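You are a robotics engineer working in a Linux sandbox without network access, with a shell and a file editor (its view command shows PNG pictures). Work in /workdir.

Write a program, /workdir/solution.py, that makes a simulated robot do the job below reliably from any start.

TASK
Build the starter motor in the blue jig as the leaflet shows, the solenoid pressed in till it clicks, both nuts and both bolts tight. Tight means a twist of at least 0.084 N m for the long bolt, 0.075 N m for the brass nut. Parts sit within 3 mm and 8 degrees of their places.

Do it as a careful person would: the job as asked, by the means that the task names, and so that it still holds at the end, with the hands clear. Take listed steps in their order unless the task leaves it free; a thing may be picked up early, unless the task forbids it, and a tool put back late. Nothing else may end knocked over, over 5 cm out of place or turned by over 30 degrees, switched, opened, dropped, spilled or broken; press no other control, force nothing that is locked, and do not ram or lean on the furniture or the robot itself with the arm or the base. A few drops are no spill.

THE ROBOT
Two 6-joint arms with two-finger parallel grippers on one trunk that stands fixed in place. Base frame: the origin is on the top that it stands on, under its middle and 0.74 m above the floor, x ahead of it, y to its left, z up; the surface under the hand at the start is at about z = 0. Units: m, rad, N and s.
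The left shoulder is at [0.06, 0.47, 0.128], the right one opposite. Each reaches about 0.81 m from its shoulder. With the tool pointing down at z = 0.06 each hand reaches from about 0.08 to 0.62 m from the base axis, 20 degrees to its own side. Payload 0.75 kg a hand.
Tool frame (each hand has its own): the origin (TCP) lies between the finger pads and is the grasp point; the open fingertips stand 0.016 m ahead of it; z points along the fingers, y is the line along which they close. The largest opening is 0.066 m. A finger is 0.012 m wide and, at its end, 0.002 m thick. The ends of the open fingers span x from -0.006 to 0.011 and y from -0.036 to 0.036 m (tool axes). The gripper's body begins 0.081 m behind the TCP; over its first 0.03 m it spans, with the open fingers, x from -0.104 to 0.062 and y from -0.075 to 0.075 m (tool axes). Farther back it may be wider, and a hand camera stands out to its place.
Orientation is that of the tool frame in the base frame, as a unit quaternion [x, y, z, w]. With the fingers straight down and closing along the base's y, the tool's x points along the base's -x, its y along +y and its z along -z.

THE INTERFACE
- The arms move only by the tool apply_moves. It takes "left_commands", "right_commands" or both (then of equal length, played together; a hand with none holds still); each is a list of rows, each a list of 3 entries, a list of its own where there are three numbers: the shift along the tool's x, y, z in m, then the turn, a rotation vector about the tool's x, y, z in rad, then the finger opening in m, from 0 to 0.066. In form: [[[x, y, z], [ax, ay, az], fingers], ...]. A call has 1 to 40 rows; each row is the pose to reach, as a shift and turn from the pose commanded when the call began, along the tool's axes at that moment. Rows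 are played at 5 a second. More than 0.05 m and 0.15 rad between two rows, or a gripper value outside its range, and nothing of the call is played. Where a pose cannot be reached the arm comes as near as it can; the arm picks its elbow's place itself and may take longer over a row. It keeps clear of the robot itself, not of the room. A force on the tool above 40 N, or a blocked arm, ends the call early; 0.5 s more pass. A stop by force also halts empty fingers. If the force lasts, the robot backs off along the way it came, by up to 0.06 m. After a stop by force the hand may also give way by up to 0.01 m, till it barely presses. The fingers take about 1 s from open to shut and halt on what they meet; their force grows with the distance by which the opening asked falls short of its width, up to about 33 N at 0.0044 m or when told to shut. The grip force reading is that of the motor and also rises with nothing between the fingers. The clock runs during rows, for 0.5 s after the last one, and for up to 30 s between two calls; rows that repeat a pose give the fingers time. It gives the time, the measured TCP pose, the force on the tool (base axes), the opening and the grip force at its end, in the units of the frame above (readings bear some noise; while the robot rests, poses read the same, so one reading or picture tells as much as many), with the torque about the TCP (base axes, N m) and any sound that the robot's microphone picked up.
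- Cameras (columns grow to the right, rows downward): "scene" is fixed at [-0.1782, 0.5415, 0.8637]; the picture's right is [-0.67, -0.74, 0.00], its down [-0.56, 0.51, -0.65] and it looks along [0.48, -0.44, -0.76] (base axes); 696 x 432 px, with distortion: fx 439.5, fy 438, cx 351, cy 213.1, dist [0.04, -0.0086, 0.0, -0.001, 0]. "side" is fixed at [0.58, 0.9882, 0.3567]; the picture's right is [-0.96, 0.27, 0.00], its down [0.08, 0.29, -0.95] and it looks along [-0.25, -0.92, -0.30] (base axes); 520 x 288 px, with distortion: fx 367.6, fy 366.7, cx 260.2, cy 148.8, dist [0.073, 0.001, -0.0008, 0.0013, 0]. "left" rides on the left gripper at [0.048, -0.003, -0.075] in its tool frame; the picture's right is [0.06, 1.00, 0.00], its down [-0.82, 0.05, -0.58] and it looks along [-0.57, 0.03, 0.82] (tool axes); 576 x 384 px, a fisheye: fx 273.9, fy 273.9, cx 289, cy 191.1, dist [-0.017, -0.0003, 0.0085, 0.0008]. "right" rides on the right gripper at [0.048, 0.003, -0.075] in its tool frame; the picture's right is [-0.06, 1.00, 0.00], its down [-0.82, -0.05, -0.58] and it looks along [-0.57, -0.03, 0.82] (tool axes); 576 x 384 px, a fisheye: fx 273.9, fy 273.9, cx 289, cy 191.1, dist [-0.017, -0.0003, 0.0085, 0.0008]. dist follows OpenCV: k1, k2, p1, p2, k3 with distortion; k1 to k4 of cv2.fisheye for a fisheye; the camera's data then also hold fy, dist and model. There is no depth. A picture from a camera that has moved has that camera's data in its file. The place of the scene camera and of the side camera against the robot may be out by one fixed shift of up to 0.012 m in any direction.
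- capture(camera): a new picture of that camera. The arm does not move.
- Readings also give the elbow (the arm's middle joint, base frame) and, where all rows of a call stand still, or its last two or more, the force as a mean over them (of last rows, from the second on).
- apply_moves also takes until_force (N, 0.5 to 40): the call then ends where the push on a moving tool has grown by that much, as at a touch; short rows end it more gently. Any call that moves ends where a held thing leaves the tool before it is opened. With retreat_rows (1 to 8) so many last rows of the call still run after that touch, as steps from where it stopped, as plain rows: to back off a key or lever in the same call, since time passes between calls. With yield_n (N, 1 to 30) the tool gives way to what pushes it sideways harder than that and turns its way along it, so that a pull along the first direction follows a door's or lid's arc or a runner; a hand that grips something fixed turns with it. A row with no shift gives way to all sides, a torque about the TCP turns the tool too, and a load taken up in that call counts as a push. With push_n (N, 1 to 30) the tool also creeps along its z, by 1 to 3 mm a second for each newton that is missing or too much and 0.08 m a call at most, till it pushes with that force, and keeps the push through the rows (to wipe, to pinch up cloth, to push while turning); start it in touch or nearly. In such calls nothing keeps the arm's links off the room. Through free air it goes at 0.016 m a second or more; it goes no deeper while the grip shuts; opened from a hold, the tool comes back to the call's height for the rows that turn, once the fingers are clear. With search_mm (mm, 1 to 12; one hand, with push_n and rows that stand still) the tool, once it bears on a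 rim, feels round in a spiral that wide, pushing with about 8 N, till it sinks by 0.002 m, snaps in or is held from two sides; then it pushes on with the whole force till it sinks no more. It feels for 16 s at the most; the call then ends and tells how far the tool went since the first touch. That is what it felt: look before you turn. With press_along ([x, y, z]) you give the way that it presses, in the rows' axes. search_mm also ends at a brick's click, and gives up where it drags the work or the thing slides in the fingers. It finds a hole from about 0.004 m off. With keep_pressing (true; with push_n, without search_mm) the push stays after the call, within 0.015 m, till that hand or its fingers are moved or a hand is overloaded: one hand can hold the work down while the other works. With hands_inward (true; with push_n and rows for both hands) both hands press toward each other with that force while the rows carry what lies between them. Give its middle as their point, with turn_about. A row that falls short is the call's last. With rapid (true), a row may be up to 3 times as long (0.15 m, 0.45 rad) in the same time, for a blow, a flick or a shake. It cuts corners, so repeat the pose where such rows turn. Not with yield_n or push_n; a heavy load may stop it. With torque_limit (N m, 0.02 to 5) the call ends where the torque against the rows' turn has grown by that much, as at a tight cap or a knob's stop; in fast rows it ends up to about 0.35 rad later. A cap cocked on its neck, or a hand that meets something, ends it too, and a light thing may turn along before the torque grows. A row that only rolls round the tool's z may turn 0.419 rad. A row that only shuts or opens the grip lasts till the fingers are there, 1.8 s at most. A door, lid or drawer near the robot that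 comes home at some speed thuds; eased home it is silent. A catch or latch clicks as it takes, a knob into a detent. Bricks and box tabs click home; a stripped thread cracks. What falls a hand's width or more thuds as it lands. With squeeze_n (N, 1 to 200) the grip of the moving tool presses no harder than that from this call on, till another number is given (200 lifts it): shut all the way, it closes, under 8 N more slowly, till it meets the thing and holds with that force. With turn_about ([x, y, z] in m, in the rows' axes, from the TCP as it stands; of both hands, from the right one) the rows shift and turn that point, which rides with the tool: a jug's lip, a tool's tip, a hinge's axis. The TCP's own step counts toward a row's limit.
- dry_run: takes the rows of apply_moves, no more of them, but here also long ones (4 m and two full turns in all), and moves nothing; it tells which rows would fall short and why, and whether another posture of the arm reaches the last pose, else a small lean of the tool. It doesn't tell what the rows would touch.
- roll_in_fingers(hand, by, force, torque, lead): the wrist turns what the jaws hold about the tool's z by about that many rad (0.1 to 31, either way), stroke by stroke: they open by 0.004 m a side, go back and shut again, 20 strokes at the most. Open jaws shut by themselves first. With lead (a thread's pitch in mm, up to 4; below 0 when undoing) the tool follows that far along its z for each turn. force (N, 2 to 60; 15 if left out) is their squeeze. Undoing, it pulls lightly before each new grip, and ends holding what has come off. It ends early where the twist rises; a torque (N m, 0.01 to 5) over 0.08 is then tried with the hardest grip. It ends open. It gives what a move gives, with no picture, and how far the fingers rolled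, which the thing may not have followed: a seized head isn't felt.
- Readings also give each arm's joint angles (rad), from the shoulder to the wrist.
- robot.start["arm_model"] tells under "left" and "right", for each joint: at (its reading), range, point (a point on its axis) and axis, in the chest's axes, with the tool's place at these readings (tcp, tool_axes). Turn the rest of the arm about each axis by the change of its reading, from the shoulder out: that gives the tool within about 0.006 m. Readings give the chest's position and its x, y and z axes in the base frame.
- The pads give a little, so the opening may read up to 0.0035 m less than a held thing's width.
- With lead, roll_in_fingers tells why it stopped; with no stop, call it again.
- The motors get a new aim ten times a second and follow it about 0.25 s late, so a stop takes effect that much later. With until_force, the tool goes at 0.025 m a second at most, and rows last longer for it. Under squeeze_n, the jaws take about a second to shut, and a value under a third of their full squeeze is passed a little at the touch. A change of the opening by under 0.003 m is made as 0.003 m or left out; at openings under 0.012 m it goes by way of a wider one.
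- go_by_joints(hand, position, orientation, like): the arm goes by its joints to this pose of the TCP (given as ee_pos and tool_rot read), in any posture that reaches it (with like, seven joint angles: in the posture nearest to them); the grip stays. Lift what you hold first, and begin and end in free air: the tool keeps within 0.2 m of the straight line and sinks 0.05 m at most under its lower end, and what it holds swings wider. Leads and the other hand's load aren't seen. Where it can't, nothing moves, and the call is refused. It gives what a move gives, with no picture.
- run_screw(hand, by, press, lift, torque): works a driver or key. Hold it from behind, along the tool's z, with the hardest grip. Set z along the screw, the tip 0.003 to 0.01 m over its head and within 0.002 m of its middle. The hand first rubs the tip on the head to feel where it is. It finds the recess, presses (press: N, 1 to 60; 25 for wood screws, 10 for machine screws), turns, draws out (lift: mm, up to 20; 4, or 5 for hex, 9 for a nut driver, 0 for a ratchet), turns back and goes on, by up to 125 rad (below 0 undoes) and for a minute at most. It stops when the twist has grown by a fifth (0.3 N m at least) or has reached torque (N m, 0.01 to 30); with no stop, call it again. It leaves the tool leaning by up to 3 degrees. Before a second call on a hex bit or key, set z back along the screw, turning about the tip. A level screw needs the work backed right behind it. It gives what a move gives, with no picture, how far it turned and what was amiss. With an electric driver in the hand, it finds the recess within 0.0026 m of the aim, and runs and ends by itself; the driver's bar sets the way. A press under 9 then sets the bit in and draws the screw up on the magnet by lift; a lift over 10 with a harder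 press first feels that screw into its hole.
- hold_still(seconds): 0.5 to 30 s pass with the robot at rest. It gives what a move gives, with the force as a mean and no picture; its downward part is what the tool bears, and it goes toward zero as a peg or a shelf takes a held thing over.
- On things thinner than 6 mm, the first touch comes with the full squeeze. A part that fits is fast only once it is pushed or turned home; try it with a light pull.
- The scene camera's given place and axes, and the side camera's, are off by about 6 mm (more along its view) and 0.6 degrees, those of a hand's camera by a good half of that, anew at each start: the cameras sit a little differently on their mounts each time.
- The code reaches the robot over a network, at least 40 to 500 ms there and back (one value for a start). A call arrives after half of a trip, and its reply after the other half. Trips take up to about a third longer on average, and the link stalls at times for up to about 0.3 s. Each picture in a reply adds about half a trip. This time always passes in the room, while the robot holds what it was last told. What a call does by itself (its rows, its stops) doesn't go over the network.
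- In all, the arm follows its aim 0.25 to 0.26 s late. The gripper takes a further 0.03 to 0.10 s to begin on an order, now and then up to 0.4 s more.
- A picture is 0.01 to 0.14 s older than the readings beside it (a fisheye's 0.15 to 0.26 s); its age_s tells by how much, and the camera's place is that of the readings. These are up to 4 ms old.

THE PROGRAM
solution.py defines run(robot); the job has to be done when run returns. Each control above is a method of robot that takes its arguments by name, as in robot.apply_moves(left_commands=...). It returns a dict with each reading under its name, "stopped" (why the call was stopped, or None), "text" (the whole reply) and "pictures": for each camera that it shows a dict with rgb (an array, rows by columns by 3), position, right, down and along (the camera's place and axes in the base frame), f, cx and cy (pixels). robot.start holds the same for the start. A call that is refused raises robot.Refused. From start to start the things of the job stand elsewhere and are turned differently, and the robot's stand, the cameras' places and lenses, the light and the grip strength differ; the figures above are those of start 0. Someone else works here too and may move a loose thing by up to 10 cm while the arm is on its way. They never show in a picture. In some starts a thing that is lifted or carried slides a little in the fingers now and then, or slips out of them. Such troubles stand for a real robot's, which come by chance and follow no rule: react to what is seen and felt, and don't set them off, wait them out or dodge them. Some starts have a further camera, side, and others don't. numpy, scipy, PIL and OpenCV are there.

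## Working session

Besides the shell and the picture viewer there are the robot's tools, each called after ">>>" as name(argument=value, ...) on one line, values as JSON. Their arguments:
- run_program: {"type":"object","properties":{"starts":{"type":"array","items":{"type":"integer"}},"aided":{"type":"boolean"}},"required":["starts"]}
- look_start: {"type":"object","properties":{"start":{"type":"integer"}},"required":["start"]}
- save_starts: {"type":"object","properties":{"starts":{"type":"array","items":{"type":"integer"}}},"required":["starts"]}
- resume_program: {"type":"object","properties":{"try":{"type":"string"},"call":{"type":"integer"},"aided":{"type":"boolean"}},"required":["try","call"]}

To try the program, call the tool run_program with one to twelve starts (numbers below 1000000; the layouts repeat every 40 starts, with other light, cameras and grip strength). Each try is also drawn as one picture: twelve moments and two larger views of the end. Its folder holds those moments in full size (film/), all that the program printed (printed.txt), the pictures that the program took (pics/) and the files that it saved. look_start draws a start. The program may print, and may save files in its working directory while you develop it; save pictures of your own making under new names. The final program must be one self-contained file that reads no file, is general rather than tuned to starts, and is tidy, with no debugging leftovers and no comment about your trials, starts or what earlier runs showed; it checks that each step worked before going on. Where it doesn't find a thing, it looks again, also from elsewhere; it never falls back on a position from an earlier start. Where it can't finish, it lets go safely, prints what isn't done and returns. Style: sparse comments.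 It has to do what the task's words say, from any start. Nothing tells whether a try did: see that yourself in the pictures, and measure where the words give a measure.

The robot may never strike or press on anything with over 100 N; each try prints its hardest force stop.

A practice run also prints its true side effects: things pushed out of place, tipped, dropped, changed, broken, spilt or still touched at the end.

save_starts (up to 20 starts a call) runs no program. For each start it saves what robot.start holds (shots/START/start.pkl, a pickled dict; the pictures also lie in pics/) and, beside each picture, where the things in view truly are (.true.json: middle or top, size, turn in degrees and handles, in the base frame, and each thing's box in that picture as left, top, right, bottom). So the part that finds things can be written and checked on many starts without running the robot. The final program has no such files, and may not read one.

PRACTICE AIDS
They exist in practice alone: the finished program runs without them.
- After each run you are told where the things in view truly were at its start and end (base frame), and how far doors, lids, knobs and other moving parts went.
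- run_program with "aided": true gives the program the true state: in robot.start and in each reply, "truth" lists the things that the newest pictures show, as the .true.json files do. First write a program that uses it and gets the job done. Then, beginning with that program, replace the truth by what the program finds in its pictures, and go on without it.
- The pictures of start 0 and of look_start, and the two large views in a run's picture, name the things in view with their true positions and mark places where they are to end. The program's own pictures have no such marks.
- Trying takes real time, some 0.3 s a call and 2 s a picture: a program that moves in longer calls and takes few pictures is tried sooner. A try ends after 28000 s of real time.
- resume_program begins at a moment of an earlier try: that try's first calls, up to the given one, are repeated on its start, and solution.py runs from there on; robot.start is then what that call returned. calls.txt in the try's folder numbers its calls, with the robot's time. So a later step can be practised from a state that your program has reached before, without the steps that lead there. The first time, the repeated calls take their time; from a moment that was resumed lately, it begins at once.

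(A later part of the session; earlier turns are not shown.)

```bash
cd /workdir; ls; wc -l src/*.py dev/*.py; ls runs | tail -5; cat src/a_geom.py src/b_solid.py
```

```text
dev
pics
runs
shots
solution.py
src
start0
tmp
   107 src/a_geom.py
   205 src/b_solid.py
   163 src/c_models.py
   239 src/d_vision.py
   253 src/e_arm.py
   182 src/f_room.py
   143 src/g_look.py
   225 src/h_plan.py
   246 src/i_skills.py
   122 src/j_screws.py
    21 dev/b1.py
    38 dev/b2.py
    46 dev/b3.py
     3 dev/build.py
    70 dev/bundle.py
    85 dev/calib.py
    35 dev/core0.py
    52 dev/core1.py
    18 dev/e1.py
    34 dev/e2.py
    25 dev/e3.py
    48 dev/e4.py
    81 dev/hook.py
    11 dev/k1.py
    24 dev/k2.py
    21 dev/kin0.py
    15 dev/leaf.py
    21 dev/lib.py
     7 dev/off.py
     3 dev/opt.py
    15 dev/ov.py
    15 dev/p1.py
     7 dev/refit.py
    17 dev/show.py
     6 dev/sub.py
     7 dev/t1.py
    12 dev/t2.py
     7 dev/t3.py
     6 dev/t4.py
    10 dev/t5.py
    18 dev/t6.py
     4 dev/t7.py
    17 dev/t8.py
    24 dev/tpl.py
    55 dev/util.py
    16 dev/v1.py
     6 dev/v2.py
    36 dev/wcam.py
    28 dev/x1.py
    16 dev/x2.py
    18 dev/x3.py
    59 dev/x4.py
    28 dev/x5.py
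    14 dev/x6.py
  2984 total
035_start10
036_start10
037_start10
038_start10
039_start10
"""Builds the geared starter motor in the blue jig.

Every thing is found by fitting a solid model to the edges in the pictures. Lengths are in
metres, except in the model tables, which are in millimetres. Poses are 4 x 4 matrices.
"""
import functools

import cv2
import numpy as np
from scipy import ndimage
from scipy.sparse.csgraph import dijkstra
from scipy.spatial import ConvexHull, cKDTree
from scipy.spatial.transform import Rotation

cv2.setNumThreads(1)
MM = 1e-3
DEG = np.pi / 180
EX, EY, EZ = np.eye(3)


# ---------------------------------------------------------------- geometry

def unit(v):
    v = np.asarray(v, float)
    return v / np.maximum(np.linalg.norm(v, axis=-1, keepdims=True), 1e-12)


def norm(v):
    return float(np.linalg.norm(v))


def wrap(angle, period=2 * np.pi):
    return (angle + period / 2) % period - period / 2


def pose(place=(0, 0, 0), axes=None):
    T = np.eye(4)
    T[:3, 3] = place
    if axes is not None:
        T[:3, :3] = axes
    return T


def shift(x=0.0, y=0.0, z=0.0):
    return pose((x, y, z))


def turn(vector):
    return pose(axes=cv2.Rodrigues(np.asarray(vector, float))[0])


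def rx(a):
    return turn(a * EX)


def ry(a):
    return turn(a * EY)


def rz(a):
    return turn(a * EZ)


def inv(T):
    back = np.swapaxes(T, -1, -2).copy()
    back[..., :3, 3] = -np.einsum('...i,...ij->...j', T[..., :3, 3], T[..., :3, :3])
    back[..., 3, :3] = 0
    return back


def apply(T, points):
    return np.asarray(points) @ np.swapaxes(T[..., :3, :3], -1, -2) + (T[:3, 3] if T.ndim == 2 else T[..., None, :3, 3])


def twist(xi):
    return pose(xi[:3], turn(xi[3:])[:3, :3])


def untwist(T):
    return np.r_[T[:3, 3], Rotation.from_matrix(T[:3, :3]).as_rotvec()]


def adjoint(T):
    A = np.zeros((6, 6))
    A[:3, :3] = A[3:, 3:] = T[:3, :3]
    A[:3, 3:] = np.cross(T[:3, 3], T[:3, :3].T).T
    return A


def heading(v):
    return float(np.arctan2(v[1], v[0]))


def between(a, b):
    """The shortest turn that takes direction a to direction b."""
    axis = np.cross(a, b)
    return turn(unit(axis + 1e-9 * EX) * np.arctan2(norm(axis), np.dot(a, b)))


def lean_of(T):
    return float(np.arccos(np.clip(T[2, 2], -1, 1)))


def upright(T):
    """The pose with its z axis stood up, at the same place."""
    return pose(T[:3, 3], between(T[:3, 2], EZ)[:3, :3] @ T[:3, :3])


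# ---------------------------------------------------------------- solid models

DARK, STEEL, BRASS, COPPER, CREAM, BLUE, WOOD, GOLD, OLIVE, WHITE = range(1, 11)
CUT = 0


def spaced(a, b, step):
    n = max(1, int(round(norm(b - a) / step)))
    return a + (b - a) * ((np.arange(n) + 0.5) / n)[:, None]


class Turned:
    """An outline of (radius, height) pairs, anticlockwise, spun about an upright axis."""

    def __init__(self, stuff, outline, at=(0, 0)):
        self.stuff, self.outline, self.at = stuff, np.array(outline, float), np.array(at, float)
        r, low, high = self.outline[:, 0].max(), self.outline[:, 1].min(), self.outline[:, 1].max()
        self.box = np.array([[*(self.at - r), low], [*(self.at + r), high]])

    def holds(self, x, y, z):
        r, inside = np.hypot(x - self.at[0], y - self.at[1]), False
        for (r0, z0), (r1, z1) in zip(self.outline, np.roll(self.outline, -1, 0)):
            if z0 != z1 and r0 + r1 > 0:
                inside = inside ^ (((z0 > z) != (z1 > z)) & (r < r0 + (z - z0) * (r1 - r0) / (z1 - z0)))
        return inside

    def edges(self, step):
        ends = np.roll(self.outline, -1, 0)
        normals = unit((ends - self.outline)[:, ::-1] * [1, -1])

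        def spun(rz_pair, angle):
            return np.c_[rz_pair[0] * np.cos(angle), rz_pair[0] * np.sin(angle), np.full(len(angle), rz_pair[1])]

        centre = np.r_[self.at, 0]
        for k, (a, b) in enumerate(zip(self.outline, ends)):
            if a[0] > 0:
                t = np.linspace(0, 2 * np.pi, max(14, int(2 * np.pi * a[0] / step)), endpoint=False)
                yield spun(a, t) + centre, spun((1, 0), t + np.pi / 2), spun(normals[k - 1], t), spun(normals[k], t)
            if normals[k, 0] > 0.3 and norm(b - a) > 1.6:
                t = np.linspace(0, 2 * np.pi, 40, endpoint=False)
                for p in spaced(a, b, step):
                    yield (spun(p, t) + centre, spun(unit(b - a), t),
                           spun(normals[k], t - t[1] / 2), spun(normals[k], t + t[1] / 2))


class Convex:
    """The convex hull of some corners."""

    def __init__(self, stuff, corners):
        self.stuff, self.hull = stuff, ConvexHull(corners)
        self.planes = np.unique(self.hull.equations.round(6), axis=0)
        self.box = np.array([self.hull.min_bound, self.hull.max_bound])

    def holds(self, x, y, z):
        inside = True
        for a, b, c, d in sorted(self.planes, key=lambda plane: abs(plane[2])):
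            inside = inside & (a * x + b * y + d + (c * z if c else 0) < 0)
        return inside

    def edges(self, step):
        hull = self.hull
        for i, others in enumerate(hull.neighbors):
            for k, j in enumerate(others):
                n1, n2 = hull.equations[i, :3], hull.equations[j, :3]
                if i < j and n1 @ n2 < 0.9999:
                    a, b = hull.points[np.delete(hull.simplices[i], k)]
                    p = spaced(a, b, step)
                    yield p, *(np.tile(v, (len(p), 1)) for v in (unit(b - a), n1, n2))


def tube(stuff, outer, z0, z1, inner=0, at=(0, 0)):
    return Turned(stuff, [(inner, z0), (outer, z0), (outer, z1), (inner, z1)], at)


def polar(r, degrees):
    return r * np.cos(degrees * DEG), r * np.sin(degrees * DEG)


def prism(stuff, corners, z0, z1):
    return Convex(stuff, [(x, y, z) for x, y in corners for z in (z0, z1)])


def plate(stuff, discs, z0, z1):
    """A flat piece stretched round some (x, y, radius) discs."""
    rim = [np.add((x, y), polar(r, a)) for x, y, r in discs
           for a in np.linspace(0, 360, 4 * int(np.clip(r * 0.6, 4, 16)), endpoint=False)]
    return prism(stuff, rim, z0, z1)


def block(stuff, x0, x1, y0, y1, z0, z1, rounded=0, degrees=0):
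    corners = [(x, y) for x in (x0 + rounded, x1 - rounded) for y in (y0 + rounded, y1 - rounded)]
    corners = np.array(corners) @ rz(degrees * DEG)[:2, :2].T
    return plate(stuff, [(x, y, rounded) for x, y in corners], z0, z1) if rounded else prism(stuff, corners, z0, z1)


def hexagon(stuff, flats, z0, z1, at=(0, 0)):
    return prism(stuff, [np.add(at, polar(flats / np.sqrt(3), a)) for a in range(0, 360, 60)], z0, z1)


def wire(stuff, r, *points):
    pieces = []
        across = between(EZ, unit(np.subtract(b, a)))[:3, :2]
        ring = np.array([across @ polar(r, angle) for angle in range(0, 360, 30)])
        pieces.append(Convex(stuff, np.r_[ring + a, ring + b]))
    return pieces


class Shape:
    """Solids added, or cut away, in order; keeps sampled edges, a skin and a voxel grid."""

    def __init__(self, solids, step=2.0, cell=1.0, paint=None):
        self.solids = solids
        boxes = np.array([s.box for s in solids if s.stuff])
        low, high = boxes[:, 0].min(0), boxes[:, 1].max(0)
        self.low, self.high, self.cell = low * MM, high * MM, cell * MM
        self.middle, self.radius = (low + high) / 2 * MM, norm(high - low) / 2 * MM
        self._sample_edges(step)
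        self._fill_grid(low, high, cell, step)
        if paint:
            self.skin_stuff[paint.holds(*self.skin.T / MM)] = paint.stuff

    def _holds(self, points):
        inside = np.zeros(len(points), bool)
        for s in self.solids:
            near = np.flatnonzero(((points > s.box[0]) & (points < s.box[1])).all(1))
            inside[near[s.holds(*points[near].T)]] = s.stuff != CUT
        return inside

    def _sample_edges(self, step):
        P, T, A, B = (np.concatenate(x) for x in zip(*(e for s in self.solids for e in s.edges(step))))
        dot = (A * B).sum(1)
        crease = dot < np.cos(32 * DEG)
        signs = np.array([(1, 1), (1, -1), (-1, 1), (-1, -1)])
        filled = []
        for a, b in signs:
            way = unit((a - b * dot)[:, None] * A + (b - a * dot)[:, None] * B)
            filled.append(self._holds(P + 0.3 * way))
        filled = np.array(filled).T
        count = filled.sum(1)
        facing = np.where((count == 1)[:, None], -signs[filled.argmax(1)], signs[filled.argmin(1)])
        facing[~crease] = 1
        keep = np.where(crease, count % 2 == 1, filled[:, 3] & ~filled[:, 0])
        _, first = np.unique(np.c_[P / 0.3, np.abs(T) * 2].round()[keep], axis=0, return_index=True)
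        keep = np.flatnonzero(keep)[np.random.default_rng(0).permutation(first)]
        self.points, self.tangents = (P[keep] * MM).astype('f4'), T[keep].astype('f4')
        self.faces = np.array([A * facing[:, :1], B * facing[:, 1:]], 'f4')[:, keep]
        self.crease = crease[keep]

    def _fill_grid(self, low, high, cell, step):
        axes = [np.arange(a - 1.5 * cell + 0.01, b + 2 * cell, cell) for a, b in zip(low, high)]
        self.origin = np.array([a[0] for a in axes]) * MM
        self.grid = np.zeros([len(a) for a in axes], np.uint8)
        for s in self.solids:
            part = tuple(slice(*np.searchsorted(a, span)) for a, span in zip(axes, s.box.T))
            inside = s.holds(*np.ix_(*(a[k] for a, k in zip(axes, part))))
            self.grid[part][np.broadcast_to(inside, self.grid[part].shape)] = s.stuff
        full = self.grid > 0
        self.centre = self.origin + np.array(ndimage.center_of_mass(full)) * self.cell
        cells = np.argwhere(full & ~ndimage.binary_erosion(full))
        self.surface = cKDTree(self.origin + cells * self.cell)
        cells = cells[np.random.default_rng(0).permutation(len(cells))]
        cells = cells[np.sort(np.unique((cells * cell / step / 1.25).astype(int), axis=0, return_index=True)[1])]
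        around = np.argwhere(np.ones((3, 3, 3))) - 1
        self.skin_normals = unit(-sum(full[tuple((cells + k).T)][:, None] * k for k in around))
        self.skin_stuff = self.grid[tuple(cells.T)]
        self.skin = self.origin + (cells + 0.5 * self.skin_normals) * self.cell

    def resting(self, up):
        """The pose, over the origin, in which it comes to rest if set down with this side up."""
        rng, arms = np.random.default_rng(0), self.centre - self.points
        for size in [0.002] * 2 + [0.02] * 90 + [0.004] * 8:
            ups = unit(np.r_[[up], up + rng.normal(0, size, (12, 3))])
            heights = (arms @ ups.T).max(0)
            heights[0] -= 0.002 * size
            up = ups[heights.argmin()]
        return shift(z=heights.min()) @ between(up, EZ) @ pose(-self.centre)

    def distance(self, points, most):
        """How far points in the shape's frame are from it, up to most; below zero inside."""
        cells = np.clip(((points - self.origin) / self.cell + 0.5).astype(int), 0, np.array(self.grid.shape) - 1)
        away = np.minimum(self.surface.query(points, distance_upper_bound=most + self.cell)[0], most + self.cell)
        return np.where(self.grid[tuple(cells.T)] > 0, -away, away) - 0.5 * self.cell

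    def hides(self, points, eye):
        """Which of the points this shape hides from the eye; all in the shape's frame."""
        start = ((points - self.origin) / self.cell + 0.5).astype('f4')
        way = unit(eye - points).astype('f4') + np.float32(1e-9)
        size = np.array(self.grid.shape, 'f4')
        t0, t1 = (0.01 - start) / way, (size - 0.01 - start) / way
        enter = np.maximum(np.minimum(t0, t1).max(1), 0)
        leave = np.minimum(np.maximum(t0, t1).min(1), np.linalg.norm(eye - points, axis=1) / self.cell)
        hidden = np.zeros(len(points), bool)
        live = np.flatnonzero(enter < leave)
        steps = np.arange(24, dtype='f4')
        while len(live):
            t = np.minimum(enter[live, None] + steps, leave[live, None].astype('f4'))
            i, j, k = ((start[live, a, None] + way[live, a, None] * t).astype(np.int32) for a in range(3))
            hit = self.grid[i, j, k].any(1)
            hidden[live[hit]] = True
            enter[live] += len(steps)
            live = live[~hit & (enter[live] < leave[live])]
        return hidden
```

```bash
cd /workdir; cat src/c_models.py; cat src/d_vision.py
```

```text
PINS = [polar(51.8, 180), polar(51.8, -54.4)]
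EARS = [(0, 42), (0, -42)]
SIDE_BORE = (63.9, 0)
STUDS = [(2.1, 15.9), (2.1, -15.9)]
PLANET_PINS = [polar(15.2, a) for a in (90, 210, 330)]
EYE = (63.9 + 2.1, 15.9)


def finger(side):
    """One finger in the tool's axes, with the inner face of its tip at y = 0."""
    def piece(*corners):
        faces = [(x, 0.098 * (16 - z), 0.9 + 24.9 * (16 - max(z, -35)) / 50, z) for x, z in corners]
        return Convex(DARK, [(x, side * y, z) for x, inner, outer, z in faces for y in (inner, outer)])

    knee, back = (17.5, -37), (-22.3, -37)
    return Shape([piece((-3.1, 16), (7.6, 16), knee, back),
                  piece(knee, (25, -44), (26, -49), (23, -53), (-25.5, -53), back),
                  piece((19, -53), (19, -81), (-19, -81), (-19, -53))], 1.2, 1)


def make_fingerp():
    return finger(1)


def make_fingerm():
    return finger(-1)


def make_jig():
    return Shape([
        block(BLUE, -94.8, 105, -65.9, 60, 0, 7.8, rounded=7.9),
        block(BLUE, -65.5, 59.9, -49.4, -40.1, 7.8, 46.3), block(BLUE, -65.5, 59.9, 34.4, 43.7, 7.8, 46.3),
        block(BLUE, -69.7, 63.9, -55.9, 48.1, 46.3, 53.7, rounded=6), tube(CUT, 28.3, 46.3, 53.7),
        *[Turned(STEEL, [(0, 53.7), (4, 53.7), (4, 59.6), (2.4, 62.4), (0, 62.4)], at) for at in PINS],
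        *[tube(STEEL, 6.8, 7.8, 9, at=(x, y)) for x in (-83, 93.2) for y in (-54.1, 48.1)]], 3, 1.5)


def make_nose():
    return Shape([
        tube(STEEL, 24.7, 0, 12), plate(STEEL, [(0, 0, 39.9), *[(x, y, 11.2) for x, y in PINS]], 12, 19.3),
        tube(STEEL, 35.2, 19.3, 56.2), plate(STEEL, [(0, 0, 36.8), (*SIDE_BORE, 29)], 56.2, 66.5),
        *[plate(STEEL, [(x, y, 7.8), (x, y * 0.75, 10.9)], 56.2, 66.5) for x, y in EARS],
        tube(STEEL, 23.7, 40.1, 56.2, at=SIDE_BORE), tube(STEEL, 1.8, 66.5, 70.8, at=(84.9, 0)),
        Turned(CUT, [(0, 0), (16.7, 0), (16.7, 31.5), (22, 31.5), (26.8, 29.8), (26.8, 53.6), (30.5, 53.6),
                     (30.5, 66.5), (0, 66.5)]),
        tube(CUT, 15.2, 57.6, 66.5, at=SIDE_BORE), tube(CUT, 11.8, 41.2, 57.6, at=SIDE_BORE),
        *[tube(CUT, 4.9, 12, 19.3, at=at) for at in PINS], *[tube(CUT, 3.5, 56.2, 66.5, at=at) for at in EARS]])


def make_pinion():
    return Shape([
        tube(DARK, 11.3, 0, 24.8), tube(DARK, 7.8, 24.8, 32.1),
        Turned(OLIVE, [(0, 32.1), (15.8, 32.1), (19.6, 35.2), (19.6, 55.8), (18.1, 58.3), (0, 58.3)]),
        tube(STEEL, 12.9, 58.3, 76),
        Turned(CUT, [(0, 0), (5.9, 0), (5.9, 73.5), (8, 76), (0, 76)])], 1.5, 0.7)


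def make_ring():
    return Shape([
        tube(CREAM, 30, 0, 25), tube(CUT, 27.4, 22, 25), tube(CUT, 24.2, 4.2, 22),
        tube(CUT, 6.5, 0, 4.2)], 1.5, 0.7)


def make_carrier():
    return Shape([
        tube(STEEL, 5.5, 0, 61), tube(STEEL, 21.9, 61, 64.7),
        *[Turned(STEEL, [(0, 64.7), (2.9, 64.7), (2.9, 75.3), (2.9 - 1.2, 75.3 + 1.3), (0, 75.3 + 1.3)], at)
          for at in PLANET_PINS]], 1.2, 0.6)


def make_planet():
    return Shape([tube(DARK, 9.9, 0, 12), Turned(COPPER, [(2.4, 0), (5, 0), (5, 12.4), (2.4, 12.4)]),
                  tube(CUT, 2.4, 0, 13)], 1, 0.5)


def make_bearing():
    return Shape([tube(WHITE, 26.9, 0, 2), tube(WHITE, 10.5, 2, 10.5),
                  Turned(CUT, [(0, 0), (6.8, 0), (6.8, 7.5), (8.1, 10.5), (0, 10.5)])], 1.5, 0.5)


def make_armature():
    return Shape([
        tube(DARK, 5.4, 0, 12.5), tube(STEEL, 5.6, 12.5, 24.5),
        Turned(COPPER, [(0, 24.5), (14.8, 24.5), (19.1, 27.6), (22.1, 33.4), (0, 33.4)]), tube(STEEL, 22.2, 33.4, 71.9),
        Turned(COPPER, [(0, 71.9), (20.1, 71.9), (20.6, 79), (13.9, 87.6), (13.9, 107.2), (0, 107.2)]),
        Turned(STEEL, [(0, 107.2), (3.9, 107.2), (3.9, 119), (4.1, 120), (0, 120)])], 1.5, 0.7)


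def make_barrel():
    return Shape([tube(DARK, 32.6, 0, 90, 30.1), tube(DARK, 30.1, 22.9, 68.1, 23.4)], 2, 0.8)


def make_plunger():
    return Shape([Turned(STEEL, [(0, 0), (10.9 - 1.5, 0), (10.9, 1.5), (10.9, 42.5), (10.9 - 1.5, 44), (0, 44)])], 1.2, 0.6)


def make_solenoid():
    return Shape([
        tube(STEEL, 14.4, 0, 6.4, 11.5),
        Turned(GOLD, [(0, 6.4), (26.4 - 1, 6.4), (26.4, 6.4 + 1), (26.4, 62.6), (24.8, 64.8), (0, 64.8)]),
        Turned(DARK, [(0, 64.8), (24.8, 64.8), (24.8, 74.1), (23.4, 75.8), (0, 75.8)]),
        *[tube(DARK, 7.7, 75.8, 79.4, at=at) for at in STUDS],
        *[Turned(COPPER, [(0, 79.4), (3.9, 79.4), (3.9, 96.1), (2.7, 97.7), (0, 97.7)], at) for at in STUDS],
        block(BRASS, 12.8, 12.8 + 1, -3, 3, 75.8, 84.7), tube(CUT, 2.3, 6.4, 11, at=(21.1, 0))], 1.5, 0.7,
        paint=prism(WHITE, [polar(r, a) for r in (24, 40) for a in (-135, -45)], 41, 61.5))


def make_brushes():
    holders = ((OLIVE, 45), (DARK, 135), (OLIVE, 225), (DARK, 315))
    pigtail = [(21.8, -0.5, 11.9), (21.6, 9.3, 14.8), (13.8, 21.6, 3.7)]
    return Shape([
        tube(OLIVE, 32.8, 0, 2.8, 15.2), tube(DARK, 29.6, -4.2, 0, 26),
        *[block(stuff, 16.8, 27.8, -5.8, 5.8, 2.8, 11.9, degrees=angle) for stuff, angle in holders],
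        *[piece for _, angle in holders[:3] for piece in wire(COPPER, 1.3, *apply(rz(angle * DEG), pigtail))],
        block(DARK, 25.3, 39.2, -5.4, 5.4, 4.8, 12.3, degrees=6.7),
        *wire(DARK, 2.6, (39, 5, 9), (44.3, 5.9, 5.8), (47.2, 8, -8.4), (54, 11.7, -12.2)),
        tube(COPPER, 8.5, -15.4, -15.4 + 1.2, 5.3, at=EYE)], 1.5, 0.6)


def make_cover():
    notch = (-30, 55.9)
    return Shape([
        tube(DARK, 35.4, 0, 22.9, 33.3), prism(CUT, [(0, 0), *[polar(60, a) for a in notch]], 0, 22.9),
        *[block(DARK, 33.3, 35.4, 0, side, 0, 22.9, degrees=a) for a, side in zip(notch, (-0.8, 0.8))],
        Turned(DARK, [(0, 22.9), (35.4, 22.9), (35.4, 23.2), (10.1, 25.6), (10.1, 37.5), (0, 37.5)]),
        *[tube(DARK, 7.4, 5.3, 24.5, 4.2, at) for at in EARS]], 1.5, 0.7)


def make_nut():
    return Shape([Turned(BRASS, [(0, 0), (8.4, 0), (8.4, 0.2), (6, 2.5), (0, 2.6)]), hexagon(BRASS, 12.5, 1, 9.1), tube(CUT, 4.1, 0, 9.1)], 0.8, 0.4)


def make_bolt():
    return Shape([tube(STEEL, 2.5, 0, 125.4), tube(STEEL, 6.7, 125.4, 125.4 + 1.5), hexagon(STEEL, 10.4, 125.4 + 1.5, 134)], 1, 0.5)


def make_palm():
    return Shape([block(DARK, -24, 24, -78, 78, -112, -80), block(DARK, -30, 30, -32, 32, -260, -112),
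                  block(DARK, 24, 64, -14, 14, -100, -66), block(DARK, -106, -30, -42, 42, -150, -104)], 12, 4)


def make_rack():
    return Shape([block(WOOD, -30, 30, -115, 115, 0, 42),
                  *[tube(CUT, r, 4, 42, at=(0, y)) for y, r in ((-78, 13), (0, 7), (78, 7))]], 4, 2)


def make_pad():
    return Shape([block(WOOD, -38, 38, -38, 38, 0, 24)], 3, 2)


def make_stand():
    return Shape([block(WOOD, -45, 45, -28, 28, 0, 42),
                  *[tube(CUT, 3.5, 4, 42, at=(x, 0)) for x in (-22, 22)]], 3, 1.5)


def make_leaflet():
    return Shape([Convex(WHITE, [(x, y, z) for x, z in ((0, 0), (155, 260), (175, 260), (175, 0)) for y in (-200, 200)])], 20, 8)


@functools.cache
def shape_of(name):
    return globals()['make_' + name]()

# ---------------------------------------------------------------- pictures and model fitting

class Picture:
    def __init__(self, data):
        self.rgb = np.asarray(data['rgb'], np.uint8)
        self.size = np.array(self.rgb.shape[1::-1])
        self.focal = np.array([data['f'], data.get('fy', data['f'])])
        self.centre = np.array([data['cx'], data['cy']])
        self.dist = np.array(data.get('dist', np.zeros(5)), float)
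        self.fisheye = data.get('model') == 'fisheye'
        axes = np.array([data['right'], data['down'], data['along']]).T
        self.given = pose(data['position'], Rotation.from_matrix(axes).as_matrix())
        self.blocked = np.zeros(self.rgb.shape[:2], np.uint8)
        if self.fisheye:
            self.blocked += 1
            cv2.circle(self.blocked, tuple(int(c) for c in self.centre), 280, 0, -1)

    def slopes(self):
        tone = np.sqrt(cv2.GaussianBlur(self.rgb.astype('f4'), (0, 0), 0.7) + 6) * 20
        tone = cv2.transform(tone, np.array([[0.3, 0.5, 0.2], [0.7, 0, -0.7], [-0.4, 0.8, -0.4]], 'f4'))
        return [cv2.Scharr(tone, -1, *d, scale=1 / 32) for d in ((1, 0), (0, 1))]

    def ridges(self):
        """Edge strength (0 to 255), blurred and sharp, for each of eight directions of the normal."""
        gx, gy = self.slopes
        xx, xy, yy = (np.einsum('ijk,ijk->ij', a, b) for a, b in ((gx, gx), (gx, gy), (gy, gy)))
        maps = np.zeros((2, 8, *xx.shape), np.uint8)
        for i, (c, s) in enumerate(polar(1, 22.5 * i) for i in range(8)):
            across = float(c * c) * xx + float(2 * c * s) * xy + float(s * s) * yy
            g = np.sqrt(np.maximum(2.5 * across - 1.5 * (xx + yy), 0))
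            g = (255 * g / (g + 5)).astype(np.uint8)
            maps[:, i] = cv2.GaussianBlur(cv2.dilate(g, None), (0, 0), 1.8), g
        maps[:, :, self.blocked > 0] = maps[:, :, [0, -1]] = maps[:, :, :, [0, -1]] = 40
        return maps

    def strength(self, pixels, normals, sharp):
        """Mean edge strength, 0 to 1, of outlines given as (..., n, 2) pixels."""
        ways = np.round(np.arctan2(normals[..., 1], normals[..., 0]) * 8 / np.pi).astype(int) % 8
        u, v = (np.clip((pixels[..., a] + 0.5).astype(int), 0, self.size[a] - 1) for a in (0, 1))
        return self.ridges[int(sharp)][ways, v, u].mean(-1) / 255

    def pixels(self, points):
        """Pixels of points given in the camera's frame."""
        x, y, z = np.moveaxis(points, -1, 0)
        k = self.dist
        if self.fisheye:
            r = np.maximum(np.hypot(x, y), 1e-9)
            angle = np.minimum(np.arctan2(r, z), 1.5)
            a2 = angle * angle
            scale = angle * (1 + a2 * (k[0] + a2 * (k[1] + a2 * (k[2] + a2 * k[3])))) / r
            return np.stack([x * scale, y * scale], -1) * self.focal + self.centre
        z = np.maximum(z, 0.4 * np.hypot(x, y) + 1e-9)
        x, y = x / z, y / z
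        r2 = np.minimum(x * x + y * y, 1.5)
        scale = 1 + r2 * (k[0] + r2 * (k[1] + r2 * k[4]))
        return np.stack([x * scale + 2 * k[2] * x * y + k[3] * (r2 + 2 * x * x),
                         y * scale + 2 * k[3] * x * y + k[2] * (r2 + 2 * y * y)], -1) * self.focal + self.centre

    def rays(self, pixels):
        """Unit directions of pixels in the camera's frame."""
        want = flat = (np.asarray(pixels, float) - self.centre) / self.focal
        for _ in range(4):
            r = np.maximum(np.linalg.norm(flat, axis=-1, keepdims=True), 1e-9)
            rays = np.concatenate([flat * np.sin(r) / r, np.cos(r)] if self.fisheye else [flat, r * 0 + 1], -1)
            flat = flat + want - (self.pixels(rays) - self.centre) / self.focal
        return unit(rays)

    def shows(self, pixels):
        inside = ((pixels > 2) & (pixels < self.size - 3)).all(-1)
        u, v = np.moveaxis(np.where(inside[..., None], pixels + 0.5, 0).astype(int), -1, 0)
        return inside & (self.blocked[v, u] == 0)

    def contrast(self, pixels, normals):
        """Strength of the edges that cross the normals at these (n, m, 2) pixels."""
        where = pixels.astype('f4')
        gx, gy = (cv2.remap(g, where, None, cv2.INTER_LINEAR) for g in self.slopes)
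        nx, ny = normals.T.astype('f4')[:, :, None, None]
        across, along = gx * nx + gy * ny, gy * nx - gx * ny
        return np.sqrt(np.maximum((across * across - 1.5 * along * along).sum(-1), 0))


def in_sight(picture, shape, M, points, normals, screens):
    """Which surface points of a shape at M (camera frame) the picture shows."""
    seen = picture.shows(picture.pixels(apply(M, points)))
    lifted = points + normals * shape.cell * 1.1
    for other, N in [(shape, M), *screens]:
        k = np.flatnonzero(seen)
        back = inv(N)
        seen[k] = ~other.hides(apply(back @ M, lifted[k]), back[:3, 3])
    return seen


def outline(picture, shape, M, screens=(), most=400):
    """Indices of the shape's edge samples that should show as edges."""
    eye = inv(M)[:3, 3].astype('f4')
    a, b = np.einsum('fij,ij->fi', shape.faces, eye - shape.points)
    k = np.flatnonzero(np.where(shape.crease, (a > 0) | (b > 0), a * b < 0))
    k = k[picture.shows(picture.pixels(apply(M, shape.points[k])))][:3 * most]
    return k[in_sight(picture, shape, M, shape.points[k], unit(shape.faces[:, k].sum(0)), screens)][:most]


def across_edges(picture, shape, M, k):
    """Pixels of edge samples, the normals there, and how a twist of the shape moves the pixels."""
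    points = shape.points[k].astype(float)
    steps = np.r_[np.zeros((1, 3)), np.eye(3) * 1e-5][:, None]
    pixels = picture.pixels(apply(M, points + steps))
    motion = np.moveaxis(pixels[1:] - pixels[0], 0, -1) / 1e-5
    along = unit(np.einsum('npa,na->np', motion, shape.tangents[k]))
    return pixels[0], along[:, ::-1] * [1, -1], np.concatenate([motion, np.cross(points[:, None], motion)], -1)


class Guess:
    """A pose to be fitted, with its spread (m and rad) about a pivot, along the outer frame's axes."""

    def __init__(self, T, place, angle, pivot=(0, 0, 0)):
        self.T = self.prior = T
        A = adjoint(pose(-apply(T, pivot)) @ T)
        self.weight = A.T @ np.diag(np.r_[np.ones(3) / place, np.ones(3) / angle] ** 2) @ A
        self.spread = np.linalg.inv(self.weight)

    def moved(self):
        return untwist(inv(self.prior) @ self.T)


class Sight:
    """A shape in a picture. Both poses are chains of matrices and guesses, multiplied in order."""

    def __init__(self, picture, camera, shape, place, screens=(), trust=1.0):
        self.picture, self.camera, self.shape, self.place = picture, camera, shape, place
        self.screens, self.trust = screens, trust
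        self.k = np.zeros(0, int)

    @staticmethod
    def product(chain):
        T = np.eye(4)
        for link in chain:
            T = T @ (link.T if isinstance(link, Guess) else link)
        return T

    def relative(self):
        return inv(self.product(self.camera)) @ self.product(self.place)

    def levers(self):
        """For each guess, the twist of the shape (own frame) per twist of the guess."""
        back = inv(self.product(self.place))
        for chain, sign in ((self.place, 1), (self.camera, -1)):
            for i, link in enumerate(chain):
                if isinstance(link, Guess):
                    yield link, sign * adjoint(back @ self.product(chain[:i + 1]))

    def choose(self):
        view = inv(self.product(self.camera))
        screens = [(shape, view @ self.product(chain)) for shape, chain in self.screens]
        self.k = outline(self.picture, self.shape, self.relative(), screens)

    def search(self, reach):
        """Finds the edges within reach pixels of each sample."""
        pixels, normals, motion = across_edges(self.picture, self.shape, self.relative(), self.k)
        self.J = np.einsum('np,npa->na', normals, motion)
        steps = np.arange(-reach - 1, reach + 2.0)
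        g = self.picture.contrast(pixels[:, None] + steps[:, None] * normals[:, None], normals)
        a, b, c = g[:, :-2], g[:, 1:-1], g[:, 2:]
        peak = (b > a) & (b >= c)
        self.offsets = steps[1:-1] + peak * 0.5 * (a - c) / np.minimum(a - 2 * b + c, -1e-6)
        self.strength = peak * b * b / (b * b + 16) * np.sqrt(b / (b.max(1, keepdims=True) + 1e-6))

    def pull(self, moved, blur):
        gap = self.offsets - moved[:, None]
        w = self.strength * np.exp(-0.5 * (gap / blur) ** 2)
        total = w.sum(1) + 1e-9
        return (w * gap).sum(1) / total, total / (total + 0.25)

    def match(self):
        """The share of the expected edges that are there, 0 to 1."""
        if len(self.k) < 8:
            return 0.0
        self.search(3)
        return float(np.minimum((self.strength * np.exp(-0.5 * (self.offsets / 0.9) ** 2)).sum(1), 1).mean())


def fit(sights, guesses, blurs=(4, 2.5, 1.5, 1, 0.7)):
    """Moves the guesses until the model edges lie on the picture's, from coarse to fine."""
    slot = {id(g): slice(6 * i, 6 * i + 6) for i, g in enumerate(guesses)}
    n = 6 * len(guesses)
    for stage, blur in enumerate(blurs):
        rows = []
        for s in sights:
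            if stage in (0, 2):
                s.choose()
            if len(s.k) >= 8:
                s.search(int(2.5 * blur + 2))
                A = np.zeros((6, n))
                for guess, lever in s.levers():
                    if id(guess) in slot:
                        A[:, slot[id(guess)]] += lever
                rows.append((s, s.J @ A))
        away = np.concatenate([g.moved() for g in guesses])
        prior = np.zeros((n, n))
        for g in guesses:
            prior[slot[id(g)], slot[id(g)]] = g.weight
        x, H = np.zeros(n), prior
        for _ in range(4):
            H, b = prior.copy(), -prior @ (away + x)
            for s, J in rows:
                gap, w = s.pull(J @ x, blur)
                w = w * s.trust * min(0.5, 60 / len(w)) / (0.15 + 0.3 * blur * blur)
                H += (J.T * w) @ J
                b += J.T @ (w * gap)
            x += np.linalg.solve(H, b)
        spread = np.linalg.inv(H)
        for g in guesses:
            g.T = g.T @ twist(x[slot[id(g)]])
            g.spread = spread[slot[id(g)], slot[id(g)]]


def hunt(sights, guess, draws=3000):
    """Moves a guess to the best of many poses drawn from its spread."""
    root, rows = np.linalg.cholesky(guess.spread), []
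    for s in sights:
        levers = [lever for link, lever in s.levers() if link is guess]
        if levers:
            s.choose()
        if levers and len(s.k) >= 8:
            pixels, normals, motion = across_edges(s.picture, s.shape, s.relative(), s.k[:100])
            rows.append((s.picture, pixels.astype('f4'), normals, (motion @ sum(levers) @ root).astype('f4')))
    if not rows:
        return
    rng = np.random.default_rng(0)
    x = rng.normal(0, 1.3, (draws, 6)).astype('f4')
    x[0] = 0
    for size in (0.5, 0.3, 0.15, 0.07, 0):
        score = sum(len(pixels) * picture.strength(pixels + np.tensordot(x, motion, (1, 2)), normals, size < 0.2)
                    for picture, pixels, normals, motion in rows) / sum(len(row[1]) for row in rows)
        best = x[np.argsort(0.003 * (x * x).sum(1) - score)[:20]]
        x = np.r_[best, best.repeat(draws // 80, 0) + rng.normal(0, size, (draws // 80 * 20, 6))].astype('f4')
    guess.T = guess.T @ twist(root @ best[0])
```

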